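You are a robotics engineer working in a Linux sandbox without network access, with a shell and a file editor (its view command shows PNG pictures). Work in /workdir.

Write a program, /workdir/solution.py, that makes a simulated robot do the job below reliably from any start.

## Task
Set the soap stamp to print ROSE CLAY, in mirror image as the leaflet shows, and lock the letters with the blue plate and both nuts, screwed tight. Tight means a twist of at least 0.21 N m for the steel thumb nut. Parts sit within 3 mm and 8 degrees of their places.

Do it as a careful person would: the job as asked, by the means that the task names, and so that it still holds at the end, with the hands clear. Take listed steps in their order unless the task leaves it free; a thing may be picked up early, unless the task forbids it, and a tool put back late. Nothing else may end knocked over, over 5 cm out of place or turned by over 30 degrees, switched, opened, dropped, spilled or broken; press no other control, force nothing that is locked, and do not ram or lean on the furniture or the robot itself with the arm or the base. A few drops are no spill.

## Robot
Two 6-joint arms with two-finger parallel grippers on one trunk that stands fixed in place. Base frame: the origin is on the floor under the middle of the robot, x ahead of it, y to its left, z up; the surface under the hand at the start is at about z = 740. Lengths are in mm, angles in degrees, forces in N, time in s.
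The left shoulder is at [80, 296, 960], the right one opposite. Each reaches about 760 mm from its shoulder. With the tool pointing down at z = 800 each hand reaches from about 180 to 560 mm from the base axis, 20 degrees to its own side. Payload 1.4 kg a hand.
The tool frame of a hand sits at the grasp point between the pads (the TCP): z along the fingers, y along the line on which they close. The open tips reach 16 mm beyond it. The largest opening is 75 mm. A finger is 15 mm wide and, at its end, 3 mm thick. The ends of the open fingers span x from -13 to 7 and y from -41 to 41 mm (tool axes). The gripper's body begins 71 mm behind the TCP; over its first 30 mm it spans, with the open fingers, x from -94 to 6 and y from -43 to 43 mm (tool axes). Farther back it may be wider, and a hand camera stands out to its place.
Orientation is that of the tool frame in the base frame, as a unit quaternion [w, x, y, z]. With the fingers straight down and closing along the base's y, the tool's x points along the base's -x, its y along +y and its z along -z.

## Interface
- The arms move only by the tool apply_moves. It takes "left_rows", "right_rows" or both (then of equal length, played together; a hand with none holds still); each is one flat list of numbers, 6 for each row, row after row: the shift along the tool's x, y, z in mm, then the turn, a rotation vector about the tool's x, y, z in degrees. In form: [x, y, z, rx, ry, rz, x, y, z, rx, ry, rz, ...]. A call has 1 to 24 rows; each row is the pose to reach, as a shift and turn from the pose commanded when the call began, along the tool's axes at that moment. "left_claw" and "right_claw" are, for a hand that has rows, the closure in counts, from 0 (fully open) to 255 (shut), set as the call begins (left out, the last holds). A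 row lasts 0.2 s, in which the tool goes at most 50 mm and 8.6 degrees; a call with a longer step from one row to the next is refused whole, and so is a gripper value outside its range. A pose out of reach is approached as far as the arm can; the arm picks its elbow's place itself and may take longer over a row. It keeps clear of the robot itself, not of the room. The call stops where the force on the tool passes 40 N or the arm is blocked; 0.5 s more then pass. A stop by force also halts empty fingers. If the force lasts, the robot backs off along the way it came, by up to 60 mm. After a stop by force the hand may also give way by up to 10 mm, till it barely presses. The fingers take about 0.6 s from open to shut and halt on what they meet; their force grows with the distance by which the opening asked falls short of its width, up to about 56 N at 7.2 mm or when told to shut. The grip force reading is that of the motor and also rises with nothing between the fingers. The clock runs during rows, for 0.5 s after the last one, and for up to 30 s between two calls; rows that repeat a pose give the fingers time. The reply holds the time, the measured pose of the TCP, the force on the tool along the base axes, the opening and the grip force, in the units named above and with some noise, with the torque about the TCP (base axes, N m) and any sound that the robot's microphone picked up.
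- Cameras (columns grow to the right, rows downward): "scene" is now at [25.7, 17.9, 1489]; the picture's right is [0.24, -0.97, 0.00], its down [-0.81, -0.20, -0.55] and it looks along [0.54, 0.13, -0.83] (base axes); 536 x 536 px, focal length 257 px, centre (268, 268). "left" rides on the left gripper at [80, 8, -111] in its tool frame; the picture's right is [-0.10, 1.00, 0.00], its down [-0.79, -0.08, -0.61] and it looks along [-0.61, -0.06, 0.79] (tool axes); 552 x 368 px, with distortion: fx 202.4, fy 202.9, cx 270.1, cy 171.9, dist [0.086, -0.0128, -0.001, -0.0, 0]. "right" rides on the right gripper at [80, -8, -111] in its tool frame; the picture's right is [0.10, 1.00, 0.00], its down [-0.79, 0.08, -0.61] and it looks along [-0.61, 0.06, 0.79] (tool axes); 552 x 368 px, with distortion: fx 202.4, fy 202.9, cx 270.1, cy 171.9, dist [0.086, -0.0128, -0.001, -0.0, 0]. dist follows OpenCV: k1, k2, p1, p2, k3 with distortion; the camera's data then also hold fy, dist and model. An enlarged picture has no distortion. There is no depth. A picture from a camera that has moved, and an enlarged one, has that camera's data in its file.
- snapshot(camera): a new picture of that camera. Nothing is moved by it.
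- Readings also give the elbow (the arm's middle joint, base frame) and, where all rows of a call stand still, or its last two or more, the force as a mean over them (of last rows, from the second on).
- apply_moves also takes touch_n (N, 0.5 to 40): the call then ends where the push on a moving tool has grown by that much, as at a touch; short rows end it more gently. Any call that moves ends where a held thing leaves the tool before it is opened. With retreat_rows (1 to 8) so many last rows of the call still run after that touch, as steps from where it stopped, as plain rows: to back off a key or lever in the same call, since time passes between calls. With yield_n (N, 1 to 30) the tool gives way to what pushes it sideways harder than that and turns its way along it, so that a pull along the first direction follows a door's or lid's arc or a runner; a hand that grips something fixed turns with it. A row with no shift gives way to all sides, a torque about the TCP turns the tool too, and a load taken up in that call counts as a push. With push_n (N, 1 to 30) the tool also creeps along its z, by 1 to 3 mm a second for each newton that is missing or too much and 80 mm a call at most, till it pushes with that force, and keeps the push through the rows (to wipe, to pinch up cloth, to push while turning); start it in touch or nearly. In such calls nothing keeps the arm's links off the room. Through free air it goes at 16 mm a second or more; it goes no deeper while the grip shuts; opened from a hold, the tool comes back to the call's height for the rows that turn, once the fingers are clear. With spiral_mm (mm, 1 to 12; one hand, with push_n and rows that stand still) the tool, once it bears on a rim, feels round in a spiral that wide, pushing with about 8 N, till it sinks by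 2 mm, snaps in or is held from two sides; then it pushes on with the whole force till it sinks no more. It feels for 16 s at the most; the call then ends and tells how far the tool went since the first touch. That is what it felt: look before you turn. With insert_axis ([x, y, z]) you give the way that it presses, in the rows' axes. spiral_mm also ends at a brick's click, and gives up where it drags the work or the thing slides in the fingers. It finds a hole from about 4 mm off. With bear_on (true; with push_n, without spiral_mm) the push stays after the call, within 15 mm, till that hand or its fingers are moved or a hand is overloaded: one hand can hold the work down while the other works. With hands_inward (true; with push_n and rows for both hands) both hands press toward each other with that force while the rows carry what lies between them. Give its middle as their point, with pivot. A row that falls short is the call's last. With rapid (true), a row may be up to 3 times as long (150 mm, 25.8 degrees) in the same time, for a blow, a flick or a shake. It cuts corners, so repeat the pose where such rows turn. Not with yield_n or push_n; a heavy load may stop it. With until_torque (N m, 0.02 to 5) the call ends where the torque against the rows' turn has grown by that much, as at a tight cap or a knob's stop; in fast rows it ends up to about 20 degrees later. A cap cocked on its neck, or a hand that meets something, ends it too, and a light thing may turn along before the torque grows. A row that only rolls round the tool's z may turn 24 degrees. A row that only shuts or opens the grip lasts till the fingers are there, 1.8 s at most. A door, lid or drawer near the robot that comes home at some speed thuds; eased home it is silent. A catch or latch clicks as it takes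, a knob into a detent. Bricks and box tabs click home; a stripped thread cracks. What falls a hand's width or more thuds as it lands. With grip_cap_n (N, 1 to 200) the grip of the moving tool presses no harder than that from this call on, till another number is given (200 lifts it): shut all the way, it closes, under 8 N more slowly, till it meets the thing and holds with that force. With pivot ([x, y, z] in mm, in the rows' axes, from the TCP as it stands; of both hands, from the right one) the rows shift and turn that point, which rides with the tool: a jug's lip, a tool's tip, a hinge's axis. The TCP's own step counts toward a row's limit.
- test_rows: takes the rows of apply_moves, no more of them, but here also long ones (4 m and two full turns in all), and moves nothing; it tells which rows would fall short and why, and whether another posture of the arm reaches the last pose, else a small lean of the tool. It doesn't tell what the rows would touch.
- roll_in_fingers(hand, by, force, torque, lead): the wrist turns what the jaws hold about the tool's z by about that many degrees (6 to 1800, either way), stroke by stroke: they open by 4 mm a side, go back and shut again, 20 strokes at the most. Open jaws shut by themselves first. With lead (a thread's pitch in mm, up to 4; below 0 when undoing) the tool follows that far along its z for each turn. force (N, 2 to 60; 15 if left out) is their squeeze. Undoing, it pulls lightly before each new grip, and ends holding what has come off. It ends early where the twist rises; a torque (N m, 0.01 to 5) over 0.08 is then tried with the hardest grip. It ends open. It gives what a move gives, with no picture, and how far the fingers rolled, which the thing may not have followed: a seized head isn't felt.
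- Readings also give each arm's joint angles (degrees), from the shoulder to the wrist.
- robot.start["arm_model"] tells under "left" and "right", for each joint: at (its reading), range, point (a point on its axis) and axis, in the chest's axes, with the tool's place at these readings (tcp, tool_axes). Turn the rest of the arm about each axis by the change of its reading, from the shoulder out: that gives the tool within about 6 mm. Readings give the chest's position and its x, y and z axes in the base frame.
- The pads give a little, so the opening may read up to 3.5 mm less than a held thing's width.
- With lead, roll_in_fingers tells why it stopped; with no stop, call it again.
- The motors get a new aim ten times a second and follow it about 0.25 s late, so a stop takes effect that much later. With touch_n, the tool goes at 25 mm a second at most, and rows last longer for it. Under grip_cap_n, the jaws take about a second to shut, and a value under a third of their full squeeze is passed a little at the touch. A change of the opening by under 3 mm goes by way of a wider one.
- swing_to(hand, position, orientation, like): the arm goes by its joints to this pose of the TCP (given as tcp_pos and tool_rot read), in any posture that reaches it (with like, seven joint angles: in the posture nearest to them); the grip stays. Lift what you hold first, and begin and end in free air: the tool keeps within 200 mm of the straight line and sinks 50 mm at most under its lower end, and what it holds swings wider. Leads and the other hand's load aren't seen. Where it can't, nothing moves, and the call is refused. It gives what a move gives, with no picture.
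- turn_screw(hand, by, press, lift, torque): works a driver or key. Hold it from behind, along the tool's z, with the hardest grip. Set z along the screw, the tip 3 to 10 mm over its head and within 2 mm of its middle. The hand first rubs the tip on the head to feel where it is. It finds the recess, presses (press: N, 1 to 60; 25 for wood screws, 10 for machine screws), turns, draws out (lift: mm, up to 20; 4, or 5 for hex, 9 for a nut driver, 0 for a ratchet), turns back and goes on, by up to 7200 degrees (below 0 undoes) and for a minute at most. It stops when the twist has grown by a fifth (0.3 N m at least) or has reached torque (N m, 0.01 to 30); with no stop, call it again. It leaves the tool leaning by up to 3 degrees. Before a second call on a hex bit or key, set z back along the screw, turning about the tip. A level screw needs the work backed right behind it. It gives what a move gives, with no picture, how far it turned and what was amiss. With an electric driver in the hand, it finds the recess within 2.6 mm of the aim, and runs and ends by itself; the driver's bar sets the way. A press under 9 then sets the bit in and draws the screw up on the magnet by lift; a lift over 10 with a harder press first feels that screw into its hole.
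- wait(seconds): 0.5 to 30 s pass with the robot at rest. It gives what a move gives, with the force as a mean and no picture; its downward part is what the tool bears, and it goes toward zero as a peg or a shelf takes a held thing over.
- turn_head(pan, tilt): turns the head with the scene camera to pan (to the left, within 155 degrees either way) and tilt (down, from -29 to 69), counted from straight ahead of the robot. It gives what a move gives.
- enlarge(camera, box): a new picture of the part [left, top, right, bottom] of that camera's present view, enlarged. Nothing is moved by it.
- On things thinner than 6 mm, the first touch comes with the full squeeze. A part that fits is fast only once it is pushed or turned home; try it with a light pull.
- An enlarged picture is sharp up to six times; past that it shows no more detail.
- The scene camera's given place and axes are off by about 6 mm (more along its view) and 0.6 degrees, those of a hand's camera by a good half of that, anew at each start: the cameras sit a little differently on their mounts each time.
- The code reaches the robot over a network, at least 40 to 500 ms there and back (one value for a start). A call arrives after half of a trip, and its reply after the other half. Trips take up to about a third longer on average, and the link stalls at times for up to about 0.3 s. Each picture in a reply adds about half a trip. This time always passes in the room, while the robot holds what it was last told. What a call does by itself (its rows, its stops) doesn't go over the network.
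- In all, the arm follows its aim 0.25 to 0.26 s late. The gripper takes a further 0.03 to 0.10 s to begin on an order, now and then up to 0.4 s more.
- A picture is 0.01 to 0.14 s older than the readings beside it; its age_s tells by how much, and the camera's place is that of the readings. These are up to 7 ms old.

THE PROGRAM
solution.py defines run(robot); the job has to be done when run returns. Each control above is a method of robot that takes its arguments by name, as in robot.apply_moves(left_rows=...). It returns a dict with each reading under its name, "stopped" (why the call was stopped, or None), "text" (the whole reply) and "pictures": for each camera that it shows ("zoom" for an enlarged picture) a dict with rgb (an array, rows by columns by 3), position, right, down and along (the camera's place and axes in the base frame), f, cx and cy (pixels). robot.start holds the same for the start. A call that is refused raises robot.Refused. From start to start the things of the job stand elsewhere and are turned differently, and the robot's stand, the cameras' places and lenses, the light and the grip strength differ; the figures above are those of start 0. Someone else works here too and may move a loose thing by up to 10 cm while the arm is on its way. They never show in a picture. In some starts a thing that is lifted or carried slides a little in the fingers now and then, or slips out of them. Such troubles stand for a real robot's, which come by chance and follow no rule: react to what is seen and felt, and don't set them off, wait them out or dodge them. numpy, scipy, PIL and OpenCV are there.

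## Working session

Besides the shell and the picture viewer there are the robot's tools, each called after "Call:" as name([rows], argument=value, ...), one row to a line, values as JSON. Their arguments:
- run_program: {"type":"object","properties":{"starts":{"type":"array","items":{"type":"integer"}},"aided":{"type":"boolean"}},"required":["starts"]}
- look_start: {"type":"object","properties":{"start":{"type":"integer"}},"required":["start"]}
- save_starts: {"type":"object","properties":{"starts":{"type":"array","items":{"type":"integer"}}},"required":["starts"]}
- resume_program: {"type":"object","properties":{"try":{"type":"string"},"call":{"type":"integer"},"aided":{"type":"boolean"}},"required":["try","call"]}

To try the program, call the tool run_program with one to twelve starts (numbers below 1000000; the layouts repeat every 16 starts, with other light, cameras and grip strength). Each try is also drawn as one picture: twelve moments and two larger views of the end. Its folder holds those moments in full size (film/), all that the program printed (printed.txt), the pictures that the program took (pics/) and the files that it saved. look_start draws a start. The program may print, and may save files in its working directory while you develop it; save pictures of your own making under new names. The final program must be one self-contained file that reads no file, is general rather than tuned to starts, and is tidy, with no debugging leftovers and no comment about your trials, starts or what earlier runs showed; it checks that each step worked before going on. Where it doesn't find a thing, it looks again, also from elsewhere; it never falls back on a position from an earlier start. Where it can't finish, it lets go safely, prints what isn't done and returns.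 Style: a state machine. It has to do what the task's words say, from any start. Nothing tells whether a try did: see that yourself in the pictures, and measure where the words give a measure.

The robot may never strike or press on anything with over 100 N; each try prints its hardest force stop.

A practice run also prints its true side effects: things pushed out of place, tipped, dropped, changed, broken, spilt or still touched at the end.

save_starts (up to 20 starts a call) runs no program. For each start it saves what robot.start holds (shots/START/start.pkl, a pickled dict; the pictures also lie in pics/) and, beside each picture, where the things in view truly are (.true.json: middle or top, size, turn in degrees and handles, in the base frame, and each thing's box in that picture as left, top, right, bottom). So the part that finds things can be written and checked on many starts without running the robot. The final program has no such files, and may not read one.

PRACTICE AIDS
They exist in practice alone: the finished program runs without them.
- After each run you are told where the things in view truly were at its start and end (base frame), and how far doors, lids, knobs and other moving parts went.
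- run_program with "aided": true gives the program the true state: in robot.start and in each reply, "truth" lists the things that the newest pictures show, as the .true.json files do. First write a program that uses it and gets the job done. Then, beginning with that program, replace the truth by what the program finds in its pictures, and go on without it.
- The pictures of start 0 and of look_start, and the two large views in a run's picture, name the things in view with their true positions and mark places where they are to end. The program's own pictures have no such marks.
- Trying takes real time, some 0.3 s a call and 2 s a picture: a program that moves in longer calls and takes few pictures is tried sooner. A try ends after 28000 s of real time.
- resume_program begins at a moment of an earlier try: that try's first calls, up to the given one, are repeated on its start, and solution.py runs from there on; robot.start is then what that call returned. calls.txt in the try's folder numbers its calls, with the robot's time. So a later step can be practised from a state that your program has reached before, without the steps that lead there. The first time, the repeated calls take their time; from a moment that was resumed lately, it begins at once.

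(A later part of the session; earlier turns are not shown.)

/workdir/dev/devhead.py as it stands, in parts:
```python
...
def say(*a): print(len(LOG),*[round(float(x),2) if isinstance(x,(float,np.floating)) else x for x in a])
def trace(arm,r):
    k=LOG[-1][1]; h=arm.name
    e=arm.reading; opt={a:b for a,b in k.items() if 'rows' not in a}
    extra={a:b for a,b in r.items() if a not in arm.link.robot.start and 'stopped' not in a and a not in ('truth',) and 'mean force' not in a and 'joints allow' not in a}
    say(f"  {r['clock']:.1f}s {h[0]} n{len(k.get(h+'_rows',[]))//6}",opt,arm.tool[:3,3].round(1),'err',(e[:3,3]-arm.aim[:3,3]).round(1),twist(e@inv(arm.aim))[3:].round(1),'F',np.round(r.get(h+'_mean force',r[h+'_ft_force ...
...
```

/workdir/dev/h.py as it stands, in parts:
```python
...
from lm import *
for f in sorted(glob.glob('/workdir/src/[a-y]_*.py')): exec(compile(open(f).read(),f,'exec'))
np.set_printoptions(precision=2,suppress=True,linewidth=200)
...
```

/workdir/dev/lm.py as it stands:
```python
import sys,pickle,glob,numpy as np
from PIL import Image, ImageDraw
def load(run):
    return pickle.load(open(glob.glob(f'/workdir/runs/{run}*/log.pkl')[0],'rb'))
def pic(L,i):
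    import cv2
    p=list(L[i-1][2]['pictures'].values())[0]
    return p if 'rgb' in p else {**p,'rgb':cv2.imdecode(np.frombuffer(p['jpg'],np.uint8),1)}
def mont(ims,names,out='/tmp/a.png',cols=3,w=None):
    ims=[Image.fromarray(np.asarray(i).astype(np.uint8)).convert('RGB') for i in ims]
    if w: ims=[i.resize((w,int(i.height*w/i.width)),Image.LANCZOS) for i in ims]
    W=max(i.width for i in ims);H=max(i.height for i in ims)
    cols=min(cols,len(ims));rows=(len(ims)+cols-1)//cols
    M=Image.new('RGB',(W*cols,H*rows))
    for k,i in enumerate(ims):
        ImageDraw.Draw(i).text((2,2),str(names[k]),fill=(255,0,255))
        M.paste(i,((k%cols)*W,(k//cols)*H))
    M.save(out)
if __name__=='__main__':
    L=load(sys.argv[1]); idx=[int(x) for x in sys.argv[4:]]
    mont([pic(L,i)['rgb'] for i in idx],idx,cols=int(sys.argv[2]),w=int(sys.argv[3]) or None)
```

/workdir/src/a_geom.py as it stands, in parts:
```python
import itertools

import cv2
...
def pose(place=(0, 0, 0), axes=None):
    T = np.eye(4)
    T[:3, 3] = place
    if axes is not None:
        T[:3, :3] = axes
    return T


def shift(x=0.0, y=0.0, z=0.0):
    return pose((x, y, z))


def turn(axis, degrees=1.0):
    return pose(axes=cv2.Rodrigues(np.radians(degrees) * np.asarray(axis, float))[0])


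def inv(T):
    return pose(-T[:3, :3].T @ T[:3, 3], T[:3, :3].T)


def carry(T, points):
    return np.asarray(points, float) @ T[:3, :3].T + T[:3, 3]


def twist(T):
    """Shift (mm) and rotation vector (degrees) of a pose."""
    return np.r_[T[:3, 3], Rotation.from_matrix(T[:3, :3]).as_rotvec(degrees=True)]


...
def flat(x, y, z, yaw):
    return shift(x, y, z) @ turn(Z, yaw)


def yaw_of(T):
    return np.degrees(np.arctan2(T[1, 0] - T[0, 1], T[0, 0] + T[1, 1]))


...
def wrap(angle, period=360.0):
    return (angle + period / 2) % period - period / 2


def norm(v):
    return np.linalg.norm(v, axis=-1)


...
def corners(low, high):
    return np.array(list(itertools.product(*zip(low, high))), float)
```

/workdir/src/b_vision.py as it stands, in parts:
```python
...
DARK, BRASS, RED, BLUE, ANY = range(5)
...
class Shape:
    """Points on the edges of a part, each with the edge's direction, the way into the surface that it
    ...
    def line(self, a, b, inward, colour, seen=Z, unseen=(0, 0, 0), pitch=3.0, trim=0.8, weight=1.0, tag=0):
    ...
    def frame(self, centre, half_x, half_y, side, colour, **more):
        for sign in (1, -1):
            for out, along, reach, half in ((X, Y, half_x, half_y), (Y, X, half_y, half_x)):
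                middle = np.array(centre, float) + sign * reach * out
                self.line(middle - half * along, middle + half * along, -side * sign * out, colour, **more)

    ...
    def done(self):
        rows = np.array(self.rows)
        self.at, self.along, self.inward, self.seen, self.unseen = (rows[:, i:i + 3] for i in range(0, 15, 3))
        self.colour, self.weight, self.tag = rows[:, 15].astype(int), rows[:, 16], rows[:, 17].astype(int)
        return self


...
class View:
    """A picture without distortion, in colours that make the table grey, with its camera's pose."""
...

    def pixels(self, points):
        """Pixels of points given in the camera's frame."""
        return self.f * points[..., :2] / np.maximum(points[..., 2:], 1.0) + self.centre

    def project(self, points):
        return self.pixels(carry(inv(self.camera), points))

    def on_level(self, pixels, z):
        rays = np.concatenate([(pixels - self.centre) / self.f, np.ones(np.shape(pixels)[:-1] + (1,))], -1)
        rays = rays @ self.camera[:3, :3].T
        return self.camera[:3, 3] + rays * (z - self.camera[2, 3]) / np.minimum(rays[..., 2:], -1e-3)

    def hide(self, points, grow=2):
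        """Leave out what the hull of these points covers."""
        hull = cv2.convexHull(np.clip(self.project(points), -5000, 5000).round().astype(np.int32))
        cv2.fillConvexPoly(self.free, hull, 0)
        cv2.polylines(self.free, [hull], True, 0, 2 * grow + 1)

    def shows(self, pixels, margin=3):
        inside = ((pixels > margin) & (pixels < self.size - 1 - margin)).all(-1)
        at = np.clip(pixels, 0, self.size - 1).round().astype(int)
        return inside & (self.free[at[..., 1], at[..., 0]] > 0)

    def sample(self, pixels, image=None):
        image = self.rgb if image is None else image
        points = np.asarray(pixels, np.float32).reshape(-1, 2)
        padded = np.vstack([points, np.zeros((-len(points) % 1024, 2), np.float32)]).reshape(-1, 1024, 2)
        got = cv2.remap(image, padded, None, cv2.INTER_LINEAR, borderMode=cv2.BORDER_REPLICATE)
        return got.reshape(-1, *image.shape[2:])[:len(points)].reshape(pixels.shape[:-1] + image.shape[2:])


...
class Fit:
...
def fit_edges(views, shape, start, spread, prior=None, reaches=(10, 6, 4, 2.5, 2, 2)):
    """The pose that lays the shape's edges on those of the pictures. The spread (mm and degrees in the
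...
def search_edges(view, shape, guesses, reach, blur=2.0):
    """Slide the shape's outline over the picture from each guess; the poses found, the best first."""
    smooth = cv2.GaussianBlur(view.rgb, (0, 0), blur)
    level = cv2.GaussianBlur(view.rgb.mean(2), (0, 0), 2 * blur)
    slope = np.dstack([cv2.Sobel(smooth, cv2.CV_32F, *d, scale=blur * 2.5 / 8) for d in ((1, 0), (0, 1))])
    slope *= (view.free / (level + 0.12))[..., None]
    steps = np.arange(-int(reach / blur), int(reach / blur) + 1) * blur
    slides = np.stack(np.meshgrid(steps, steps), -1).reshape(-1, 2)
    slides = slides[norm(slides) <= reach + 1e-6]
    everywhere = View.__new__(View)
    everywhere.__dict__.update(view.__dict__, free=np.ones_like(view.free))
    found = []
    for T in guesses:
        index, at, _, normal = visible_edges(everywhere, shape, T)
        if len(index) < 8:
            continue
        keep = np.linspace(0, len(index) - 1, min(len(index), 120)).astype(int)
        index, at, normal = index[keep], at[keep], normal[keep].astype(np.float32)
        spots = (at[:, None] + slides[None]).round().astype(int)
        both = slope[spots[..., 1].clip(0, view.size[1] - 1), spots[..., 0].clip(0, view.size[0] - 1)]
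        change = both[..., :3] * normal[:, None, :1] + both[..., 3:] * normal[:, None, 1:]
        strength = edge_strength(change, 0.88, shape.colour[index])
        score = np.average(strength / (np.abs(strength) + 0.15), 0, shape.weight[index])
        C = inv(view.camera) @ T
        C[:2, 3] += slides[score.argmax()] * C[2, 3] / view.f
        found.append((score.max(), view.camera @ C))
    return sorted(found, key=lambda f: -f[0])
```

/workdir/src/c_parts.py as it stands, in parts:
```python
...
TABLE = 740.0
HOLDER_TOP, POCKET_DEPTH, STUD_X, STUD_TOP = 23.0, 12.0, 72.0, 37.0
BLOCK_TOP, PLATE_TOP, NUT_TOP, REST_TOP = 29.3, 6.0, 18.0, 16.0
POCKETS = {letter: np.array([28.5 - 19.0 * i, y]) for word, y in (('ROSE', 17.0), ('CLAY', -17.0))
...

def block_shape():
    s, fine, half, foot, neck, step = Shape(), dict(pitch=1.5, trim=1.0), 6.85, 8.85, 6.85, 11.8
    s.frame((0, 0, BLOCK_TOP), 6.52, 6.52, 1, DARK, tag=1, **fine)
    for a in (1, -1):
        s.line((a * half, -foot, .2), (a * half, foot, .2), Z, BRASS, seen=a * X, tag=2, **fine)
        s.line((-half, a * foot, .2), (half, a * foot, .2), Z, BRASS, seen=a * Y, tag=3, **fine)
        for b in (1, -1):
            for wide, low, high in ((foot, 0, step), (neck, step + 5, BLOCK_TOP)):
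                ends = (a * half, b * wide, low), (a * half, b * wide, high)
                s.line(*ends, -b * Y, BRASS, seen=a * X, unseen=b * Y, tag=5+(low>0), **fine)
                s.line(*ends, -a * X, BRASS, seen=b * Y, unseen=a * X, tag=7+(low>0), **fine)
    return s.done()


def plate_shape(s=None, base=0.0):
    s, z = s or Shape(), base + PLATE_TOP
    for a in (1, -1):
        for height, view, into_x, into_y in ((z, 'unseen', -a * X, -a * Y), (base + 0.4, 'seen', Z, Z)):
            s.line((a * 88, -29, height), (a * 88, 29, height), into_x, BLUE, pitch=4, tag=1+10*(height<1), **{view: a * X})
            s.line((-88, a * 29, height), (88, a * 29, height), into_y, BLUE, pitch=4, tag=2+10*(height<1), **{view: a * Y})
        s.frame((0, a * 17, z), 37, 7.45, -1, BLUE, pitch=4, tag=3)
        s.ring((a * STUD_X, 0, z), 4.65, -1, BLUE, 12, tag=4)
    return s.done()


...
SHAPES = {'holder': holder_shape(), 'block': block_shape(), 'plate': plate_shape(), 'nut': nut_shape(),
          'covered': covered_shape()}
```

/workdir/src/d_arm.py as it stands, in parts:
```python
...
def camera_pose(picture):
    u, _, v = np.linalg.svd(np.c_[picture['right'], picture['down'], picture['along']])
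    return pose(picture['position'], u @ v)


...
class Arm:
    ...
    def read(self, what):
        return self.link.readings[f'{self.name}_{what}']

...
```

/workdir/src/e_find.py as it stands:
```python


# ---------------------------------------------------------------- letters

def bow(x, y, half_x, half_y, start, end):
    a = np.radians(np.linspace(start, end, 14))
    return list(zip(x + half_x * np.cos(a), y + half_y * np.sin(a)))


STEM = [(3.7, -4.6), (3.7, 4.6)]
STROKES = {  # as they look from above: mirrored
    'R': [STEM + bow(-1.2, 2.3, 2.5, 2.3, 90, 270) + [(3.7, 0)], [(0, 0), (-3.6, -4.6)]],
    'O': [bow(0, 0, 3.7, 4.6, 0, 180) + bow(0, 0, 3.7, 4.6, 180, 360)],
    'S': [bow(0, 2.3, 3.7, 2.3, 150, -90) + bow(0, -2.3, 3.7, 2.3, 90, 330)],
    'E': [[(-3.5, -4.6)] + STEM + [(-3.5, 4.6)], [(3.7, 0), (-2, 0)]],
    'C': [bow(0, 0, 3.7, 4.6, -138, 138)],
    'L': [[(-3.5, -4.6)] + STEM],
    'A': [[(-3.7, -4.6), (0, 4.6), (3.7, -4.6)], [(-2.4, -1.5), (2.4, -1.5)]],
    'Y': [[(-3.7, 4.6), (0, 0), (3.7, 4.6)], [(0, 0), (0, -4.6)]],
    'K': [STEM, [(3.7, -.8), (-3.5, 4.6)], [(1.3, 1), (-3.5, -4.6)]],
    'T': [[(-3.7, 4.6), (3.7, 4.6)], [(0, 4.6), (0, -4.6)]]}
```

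View /tmp/a.png

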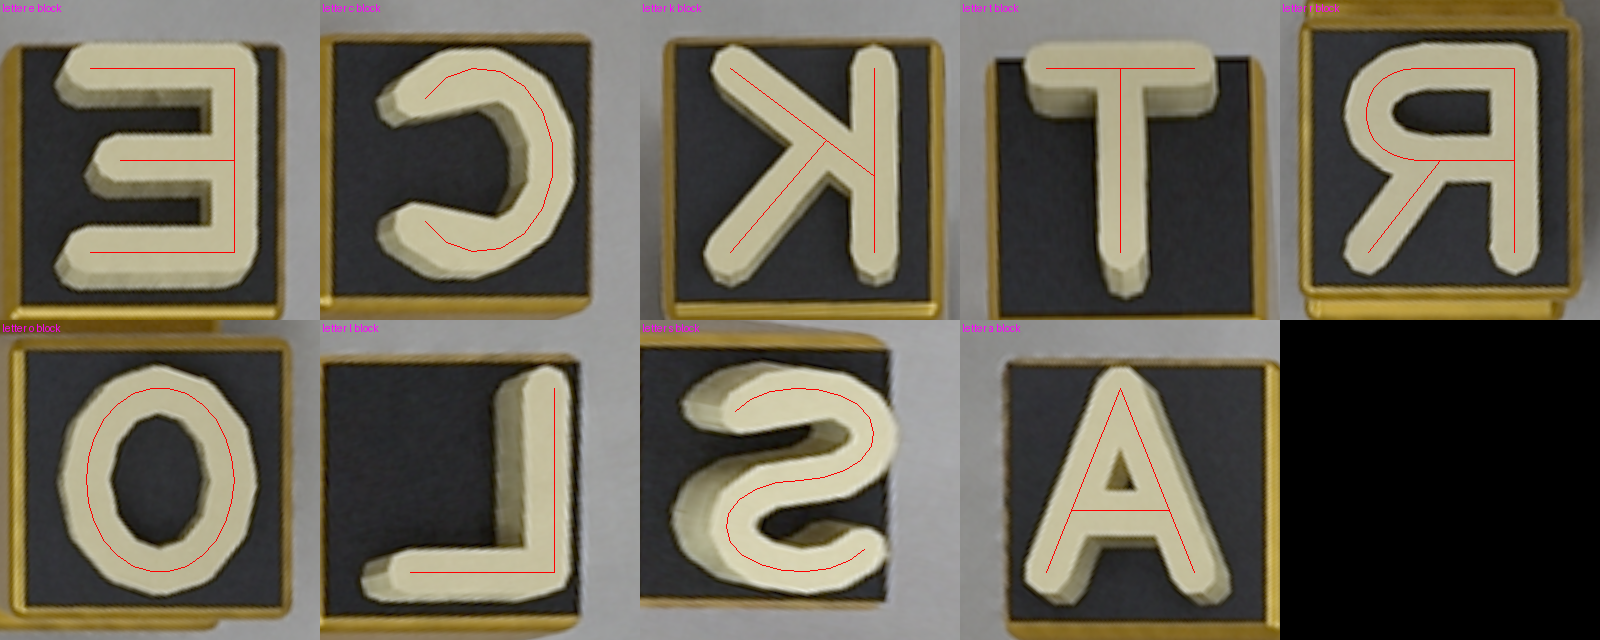

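```bash
cd /workdir && python3 - <<'E'
s=open('src/b_vision.py').read()
s=s.replace('''    def pixels(self, points):''','''    def crop(self, low, high):
        low, high = np.clip(low, 0, self.size - 8).astype(int), np.clip(high, 8, self.size).astype(int)
        part, box = copy.copy(self), np.s_[low[1]:max(high[1], low[1] + 8), low[0]:max(high[0], low[0] + 8)]
        part.rgb, part.free, part.centre = self.rgb[box], self.free[box].copy(), self.centre - low
        part.size = np.array(part.free.shape[::-1])
        return part

    def around(self, points, margin):
        at = self.project(points)
        return self.crop(at.min(0) - margin, at.max(0) + margin)

    def coloured(self, colour):
        """The mask of the pixels that have this colour."""
        r, g, b = cv2.GaussianBlur(self.rgb, (0, 0), 1.0).transpose(2, 0, 1) + 0.04
        red = r > 2.2 * g
        return ({BRASS: (r > 2.0 * b) & (g > 1.5 * b) & ~red, RED: red, BLUE: (b > 2.6 * r) & (b > 1.3 * g)}[colour]
                & (self.free > 0)).astype(np.uint8)

    def pixels(self, points):''')
s=s.replace('''    def hide(self, points, grow=2):
        """Leave out what the hull of these points covers."""
        hull = cv2.convexHull(np.clip(self.project(points), -5000, 5000).round().astype(np.int32))
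        cv2.fillConvexPoly(self.free, hull, 0)
        cv2.polylines(self.free, [hull], True, 0, 2 * grow + 1)
''','''    def paint(self, mask, points, value, grow=0):
        hull = cv2.convexHull(np.clip(self.project(points), -5000, 5000).round().astype(np.int32))
        cv2.fillConvexPoly(mask, hull, value)
        if grow:
            cv2.polylines(mask, [hull], True, value, 2 * grow + 1)

    def hide(self, points, grow=2):
        """Leave out what the hull of these points covers."""
        self.paint(self.free, points, 0, grow)
''')
s=s.replace('''    everywhere = View.__new__(View)
    everywhere.__dict__.update(view.__dict__, free=np.ones_like(view.free))
''','''    everywhere = copy.copy(view)
    everywhere.free = np.ones_like(view.free)
''')
s+='''

def blobs(mask, smallest):
    """The pixels of each connected piece of a mask, the largest first."""
    count, labels, stats, _ = cv2.connectedComponentsWithStats(mask)
    pieces = []
    for i in sorted(range(1, count), key=lambda i: -stats[i, 4]):
        left, top, width, height, area = stats[i]
        if area >= smallest:
            pieces.append(np.argwhere(labels[top:top + height, left:left + width] == i)[:, ::-1] + (left, top))
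    return pieces
'''
open('src/b_vision.py','w').write(s)
s=open('src/a_geom.py').read()
s=s.replace("import itertools\n","import copy\nimport itertools\n")
open('src/a_geom.py','w').write(s)
s=open('src/c_parts.py').read()
a=s.index("def block_shape():"); b=s.index("def plate_shape")
s=s[:a]+'''def block_shape():
    s, fine = Shape(), dict(pitch=1.5, trim=1.0)
    s.frame((0, 0, BLOCK_TOP), 6.52, 6.52, 1, DARK, tag=1, **fine)
    for a in (1, -1):
        for out, along, reach, half in ((a * X, Y, 6.85, 8.85), (a * Y, X, 8.85, 6.85)):
            ends = [reach * out + b * half * along + 0.2 * Z for b in (1, -1)]
            s.line(*ends, Z, BRASS, seen=out, unseen=-Z, tag=2, **fine)
            s.line(*ends, -out, BRASS, seen=-Z, unseen=out, tag=3, **fine)
            ends = [6.85 * (out + b * along) + (BLOCK_TOP - 0.2) * Z for b in (1, -1)]
            s.line(*ends, -Z, BRASS, seen=out, unseen=Z, tag=4, **fine)
        for b in (1, -1):
            for wide, low, high in ((8.85, 0, FOOT_TOP), (6.85, FOOT_TOP + 5, BLOCK_TOP)):
                ends = (a * 6.85, b * wide, low), (a * 6.85, b * wide, high)
                s.line(*ends, -b * Y, BRASS, seen=a * X, unseen=b * Y, tag=5+(low>0), **fine)
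                s.line(*ends, -a * X, BRASS, seen=b * Y, unseen=a * X, tag=7+(low>0), **fine)
    return s.done()


'''+s[b:]
s=s.replace("BLOCK_TOP, PLATE_TOP, NUT_TOP, REST_TOP = 29.3, 6.0, 18.0, 16.0","FOOT_TOP, BLOCK_TOP, LETTER_TOP, PLATE_TOP, NUT_TOP, REST_TOP = 12.0, 29.3, 31.0, 6.0, 18.0, 16.0")
open('src/c_parts.py','w').write(s)
E
cat >> src/e_find.py <<'E'


def read_letter(view, T):
    """How well each letter, at each quarter turn, matches the top of a block at this pose."""
    scale, level = 4, (BLOCK_TOP + LETTER_TOP) / 2
    x, y = np.meshgrid(*[(np.arange(57) - 28) / scale] * 2)
    seen = view.sample(view.project(carry(T, np.dstack([x, y, 0 * x + level])))).mean(2)
    seen = np.minimum(seen, np.percentile(seen[4:-4, 4:-4], 85))
    sight = (inv(T) @ view.camera)[:3, 3] - level * Z
    smear, blur = 0.85 * sight[:2] / max(sight[2], 0.4 * norm(sight)), max(0.8, 0.8 * scale * norm(sight) / view.f)
    scores = {}
    for (letter, strokes), quarter in itertools.product(STROKES.items(), range(4)):
        drawn = np.zeros((49, 49), np.float32)
        for stroke, side in itertools.product(strokes, (-1, 0, 1)):
            points = np.array(stroke) @ turn(Z, 90 * quarter)[:2, :2].T + side * smear
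            cv2.polylines(drawn, [(16 * (points * scale + 24)).round().astype(np.int32)], False, 1, 8, shift=4)
        drawn = cv2.GaussianBlur(drawn, (0, 0), blur)
        scores[letter, quarter] = float(cv2.matchTemplate(seen, drawn, cv2.TM_CCOEFF_NORMED).max())
    return scores


# ---------------------------------------------------------------- the table as a whole

AREA = np.array([[190.0, -450.0], [770.0, 620.0]])
FLAT = [8, 8, .3, .2, .2, 15]


def in_area(place):
    return bool(((place[:2] > AREA[0]) & (place[:2] < AREA[1])).all())


def overview(link):
    """One sharp picture of the table, put together from enlarged parts of the scene camera's view."""
    link('turn_head', pan=4, tilt=58)
    wide = link('snapshot', camera='scene')['pictures']['scene']
    f, low, size = 1400.0, np.array([-0.70, -0.26]), (1876, 924)

    def spread(picture, image):
        zoom = f / picture['f']
        offset = -low * f - 0.5 - zoom * (np.array([picture['cx'], picture['cy']]) - 0.5)
        return cv2.warpAffine(np.float32(image), np.c_[zoom * np.eye(2), offset], size)

    whole = spread(wide, wide['rgb'])
    for v, u in itertools.product((-0.07, 0.21), (-0.51, -0.19, 0.13, 0.45)):
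        box = np.array([u - .19, v - .19, u + .19, v + .19]) * wide['f'] + [wide['cx'], wide['cy']] * 2
        tile = link('enlarge', camera='scene', box=[int(b) for b in box.round()])['pictures']['zoom']
        rgb, share = spread(tile, tile['rgb']), np.zeros(tile['rgb'].shape[:2], np.float32)
        share[20:-20, 20:-20] = 1
        share = spread(tile, cv2.blur(share, (31, 31)))[..., None]
        inside = share[..., 0] > 0.99
        whole += share * (rgb * np.median((whole[inside][::9] + 1) / (rgb[inside][::9] + 1), 0) - whole)
    view = View(dict(rgb=whole, f=f, cx=-low[0] * f, cy=-low[1] * f), camera_pose(wide), 1.0)
    table = np.array([(x, y, TABLE) for x in range(280, 660, 10) for y in range(-300, 500, 10)])
    view.rgb /= np.median(view.sample(view.project(table)), 0)
    return view


def footprint(view, pixels, z):
    """The middle, length and heading of the smallest rectangle round these pixels, laid on this level."""
    middle, sides, angle = cv2.minAreaRect(np.float32(view.on_level(pixels, z)[:, :2]))
    return np.array(middle), max(sides), angle if sides[0] >= sides[1] else angle + 90


def best_fit(view, shape, guesses, reach, spread, keep=2):
    """Search from these guesses, as far as the reach (pixels), and fit; the best fit."""
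    view = view.around(np.vstack([carry(T, shape.at) for T in guesses]), reach + 25)
    found = search_edges(view, shape, guesses, reach, blur=max(1.0, min(3.0, reach / 20)))
    fits = [fit_edges([view], shape, T, spread, prior=resting(view, T, guess)) for _, T, guess in found[:keep]]
    return max(fits, key=lambda fit: fit.support, default=Fit(guesses[0], 0.0, 0, np.zeros((6, 6))))


def resting(view, T, like):
    """The pose moved along the line of sight until it is as high as the other one."""
    sight = T[:3, 3] - view.camera[:3, 3]
    return shift(*(sight * (like[2, 3] - T[2, 3]) / min(sight[2], -1.0))) @ T


def find_holder(view, guesses):
    guesses = [[T] for T in guesses]
    for pixels in blobs(view.coloured(RED), 150)[:6]:
        middle, length, heading = footprint(view, pixels, TABLE + HOLDER_TOP + 2)
        if 20 < length < 80 and in_area(middle):
            guesses += [[flat(*middle, TABLE, heading + half) @ shift(y=35)] for half in (0, 180)]
    fits = [best_fit(view, SHAPES[kind], g, 40, [8, 8, 10, .6, .6, 5]) for g in guesses for kind in ('holder', 'covered')]
    return max(fits, key=lambda fit: fit.support, default=None)


def find_plate(view):
    fits = []
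    for pixels in blobs(view.coloured(BLUE), 3000)[:4]:
        middle, length, heading = footprint(view, pixels, TABLE + REST_TOP + PLATE_TOP)
        if length > 120 and in_area(middle):
            guesses = [flat(*middle, TABLE + REST_TOP, heading + d) for d in (-4, 0, 4)]
            fits.append(best_fit(view, SHAPES['plate'], guesses, 30, [8, 8, 20, 2, 2, 5]))
    return max(fits, key=lambda fit: fit.support, default=None)


def find_blocks(view):
    """The poses of the blocks that stand on the table, with their letters' scores; they are then hidden."""
    found = []
    for _ in range(3):
        for pixels in blobs(view.coloured(BRASS), 200):
            middle = view.on_level(pixels, TABLE + 11).mean(0)
            if not in_area(middle) or len(pixels) > 9000:
                continue
            guesses = [flat(*middle[:2], TABLE, yaw) for yaw in range(0, 180, 15)]
            fit = best_fit(view, SHAPES['block'], guesses, 12 + len(pixels) / 100, FLAT, keep=3)
            scores = read_letter(view, fit.T)
            say('block', fit.T[:3, 3], fit.support, max(scores, key=scores.get), sorted(scores.values())[::-1][:3])  # DEV
            if fit.support > 0.45 and max(scores.values()) > 0.6:
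                found.append((fit.T, scores))
                view.hide(carry(fit.T, corners((-9, -10, 0), (9, 10, LETTER_TOP))))
    return found


def find_nuts(view):
    """Fits of what looks like a nut on the table, the best first."""
    x, y = np.meshgrid(*(np.arange(*ends) for ends in AREA.T), indexing='ij')
    at = view.project(np.dstack([x, y, 0 * x + TABLE + NUT_TOP]))
    plan = np.log(cv2.GaussianBlur(view.sample(at), (0, 0), 0.8) + 0.1)
    slopes, free = np.gradient(plan, axis=(0, 1)), view.shows(at)
    rings = np.zeros((2,) + x.shape, np.float32)
    for a in np.radians(np.arange(0, 360, 15)):
        across = free * norm(slopes[0] * np.cos(a) + slopes[1] * np.sin(a))
        for ring, radius in zip(rings, (13.7, 4.4)):
            ring += np.roll(across / (across + 0.12), [-round(radius * np.cos(a)), -round(radius * np.sin(a))], (0, 1))
    score, fits = rings.prod(0), []
    for _ in range(8):
        i, j = np.unravel_index(score.argmax(), score.shape)
        fit = fit_edges([view], SHAPES['nut'], shift(x[i, j], y[i, j], TABLE), [3, 3, .3, .2, .2, .01], reaches=(3, 2, 2))
        say('nut', fit.T[:3, 3], score[i, j] / 576, fit.support)  # DEV
        fits.append((score[i, j] * fit.support, fit))
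        score[np.hypot(x - x[i, j], y - y[i, j]) < 20] = 0
    return [fit for _, fit in sorted(fits, key=lambda f: -f[0])]
E
sed -i 's/found.append((score.max(), view.camera @ C))/found.append((score.max(), view.camera @ C, T))/' src/b_vision.py
python3 - <<'E'
s=open('/workdir/dev/h.py').read()
s=s.replace("for f in sorted(","LOG=[];START=[]\ndef say(*a): print(*[round(float(x),2) if isinstance(x,(float,np.floating)) else np.round(x,2) if isinstance(x,list) else x for x in a])\ndef trace(*a): pass\nfor f in sorted(")
s+='''
def replay(L,i0):
    it=iter(range(i0,len(L)+1))
    def link(c,**k):
        if c=='turn_head' : return {}
        while True:
            i=next(it)
            if L[i-1][0]==c: break
        r=L[i-1][2]
        return {**r,'pictures':{n:pic(L,i) for n in r.get('pictures',{})}}
    return link
import json
LAY={int(k):v for k,v in json.load(open('/workdir/dev/layouts.json')).items()}
'''
open('/workdir/dev/h.py','w').write(s)
E
cat > /tmp/s1.py <<'E'
import sys,time; sys.path.insert(0,'dev')
from h import *
import h
for s in [int(a) for a in sys.argv[1:]]:
    L=pickle.load(open(f'runs/008_start{s}/log.pkl','rb'))
    t0=time.time(); v=overview(replay(L,4)); print('---',s,time.time()-t0)
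    tr={t['name']:t for t in LAY[s]}
    f=find_holder(v,[]); print('holder',f.support,twist(f.T),tr['stamp holder']['centre'],tr['stamp holder']['yaw'],time.time()-t0)
    v.hide(carry(f.T,corners((-92,-38,0),(92,38,37))))
    f=find_plate(v); print('plate',f.support,twist(f.T),tr['keeper plate']['centre'],tr['keeper plate']['yaw'],time.time()-t0)
    v.hide(carry(f.T,corners((-88,-36,-16),(88,36,6))))
    bl=find_blocks(v); print(time.time()-t0)
    for T,sc in bl:
        l,q=max(sc,key=sc.get); t=tr.get(f'letter {l.lower()} block')
        if t: print('   ',l,(T[:2,3]-t['centre'][:2]).round(1),round(wrap(yaw_of(T)+90*q-t['yaw'],180 if l in 'OS' else 360),1),end=';')
    print()
    find_nuts(v); print([t['centre'] for t in LAY[s] if 'nut' in t['name']],time.time()-t0)
E
python3 /tmp/s1.py 2 5
```

```text
--- 2 0.42285871505737305
holder 0.9868810843480261 [529.89  66.04 738.04   0.23  -0.25 -93.75] [526.0, 64.0, 759.0] -93.0 0.9016203880310059
plate 0.9859508789543595 [ 585.12 -208.94  751.29    0.49    0.11   74.45] [581.0, -211.0, 759.0] -105.0 1.011420726776123
block [472.12 296.7  739.99] 0.96 ('K', 2) [0.9  0.62 0.61]
block [563.76 339.95 739.99] 0.94 ('A', 0) [0.94 0.9  0.71]
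block [602.44 296.68 739.99] 0.9 ('T', 2) [0.95 0.76 0.56]
block [732.21 290.52 739.99] 0.97 ('Y', 2) [0.88 0.79 0.75]
block [ 502.39 -110.37  739.99] 0.95 ('R', 2) [0.91 0.53 0.52]
block [ 428.43 -120.31  740.  ] 0.94 ('S', 0) [0.93 0.93 0.65]
block [512.01 220.38 739.99] 0.93 ('C', 0) [0.92 0.69 0.69]
block [410.21  41.15 740.  ] 0.97 ('L', 0) [0.9  0.61 0.56]
block [439.31 -71.14 739.99] 0.91 ('E', 0) [0.95 0.69 0.69]
block [612.91  45.67 740.  ] 0.87 ('O', 0) [0.92 0.92 0.8 ]
2.3098089694976807
    K [4.1 1.7] 2.2;    A [4.8 1.9] 1.9;    T [4.4 1.7] 1.7;    Y [5.2 1.5] -1.3;    R [2.4 2.6] -2.0;    S [2.4 2.7] -1.1;    C [4.  1.4] 0.5;    L [3.2 2.1] 0.4;    E [2.3 2.9] 1.5;
nut [ 471.04 -312.2   739.99] 0.38 0.93
nut [623.55 -27.13 739.99] 0.32 0.91
nut [760.91 -93.94 739.99] 0.28 0.72
nut [ 762.43 -118.05  740.  ] 0.25 0.7
nut [756.2  -36.88 740.  ] 0.16 0.54
nut [ 745.45 -105.29  739.99] 0.16 0.38
nut [756.3    4.14 739.99] 0.16 0.48
nut [745.38 -83.23 739.99] 0.14 0.43
[[621.0, -29.0, 749.0], [471.0, -316.0, 749.0]] 2.8987300395965576
--- 5 0.3887503147125244
holder 0.9850843767909443 [420.49 -94.09 743.21   0.11   0.02 -17.76] [423.0, -97.0, 759.0] -18.0 0.7619757652282715
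plate 0.9895611382666089 [621.71 -51.98 758.97   0.76   0.01  75.14] [624.0, -56.0, 759.0] -105.0 0.8499927520751953
block [468.14 352.18 740.  ] 0.97 ('K', 2) [0.92 0.63 0.59]
block [644.11 437.64 740.  ] 0.95 ('O', 0) [0.87 0.87 0.76]
block [568.94 262.45 740.  ] 0.99 ('C', 2) [0.93 0.74 0.74]
block [599.37 352.43 740.  ] 0.91 ('T', 2) [0.94 0.75 0.55]
block [615.89 275.05 740.  ] 0.93 ('L', 0) [0.91 0.57 0.56]
block [522.6  322.38 740.  ] 0.95 ('A', 2) [0.92 0.85 0.61]
block [448.83 110.65 740.  ] 0.99 ('R', 0) [0.94 0.61 0.51]
block [536.97 120.21 740.  ] 0.95 ('S', 0) [0.9  0.9  0.67]
block [629.76 205.14 740.  ] 0.97 ('E', 0) [0.9  0.54 0.52]
block [502.33  77.59 740.  ] 0.99 ('Y', 2) [0.96 0.81 0.78]
2.1294772624969482
    K [0.1 7.2] 0.6;    O [2.1 8.6] -0.7;    C [0.9 6.4] 0.2;    T [1.4 7.4] 0.1;    L [1.9 6. ] -0.1;    A [0.6 6.4] -0.2;    R [-0.2  4.6] 0.3;    S [-0.   4.2] 0.9;    E [1.8 5.1] 0.3;    Y [0.3 3.6] 1.0;
nut [ 378.9  -200.08  739.99] 0.61 0.96
nut [521.98 179.57 739.99] 0.47 0.99
nut [762.99 -31.92 740.01] 0.22 0.64
nut [761.51 -12.67 739.99] 0.2 0.65
nut [751.83 225.92 740.  ] 0.15 0.62
nut [754.97  42.86 740.01] 0.14 0.37
nut [697.5   27.89 740.  ] 0.13 0.53
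nut [761.04  82.44 739.99] 0.13 0.57
[[522.0, 174.0, 749.0], [380.0, -202.0, 749.0]] 2.6244707107543945
```

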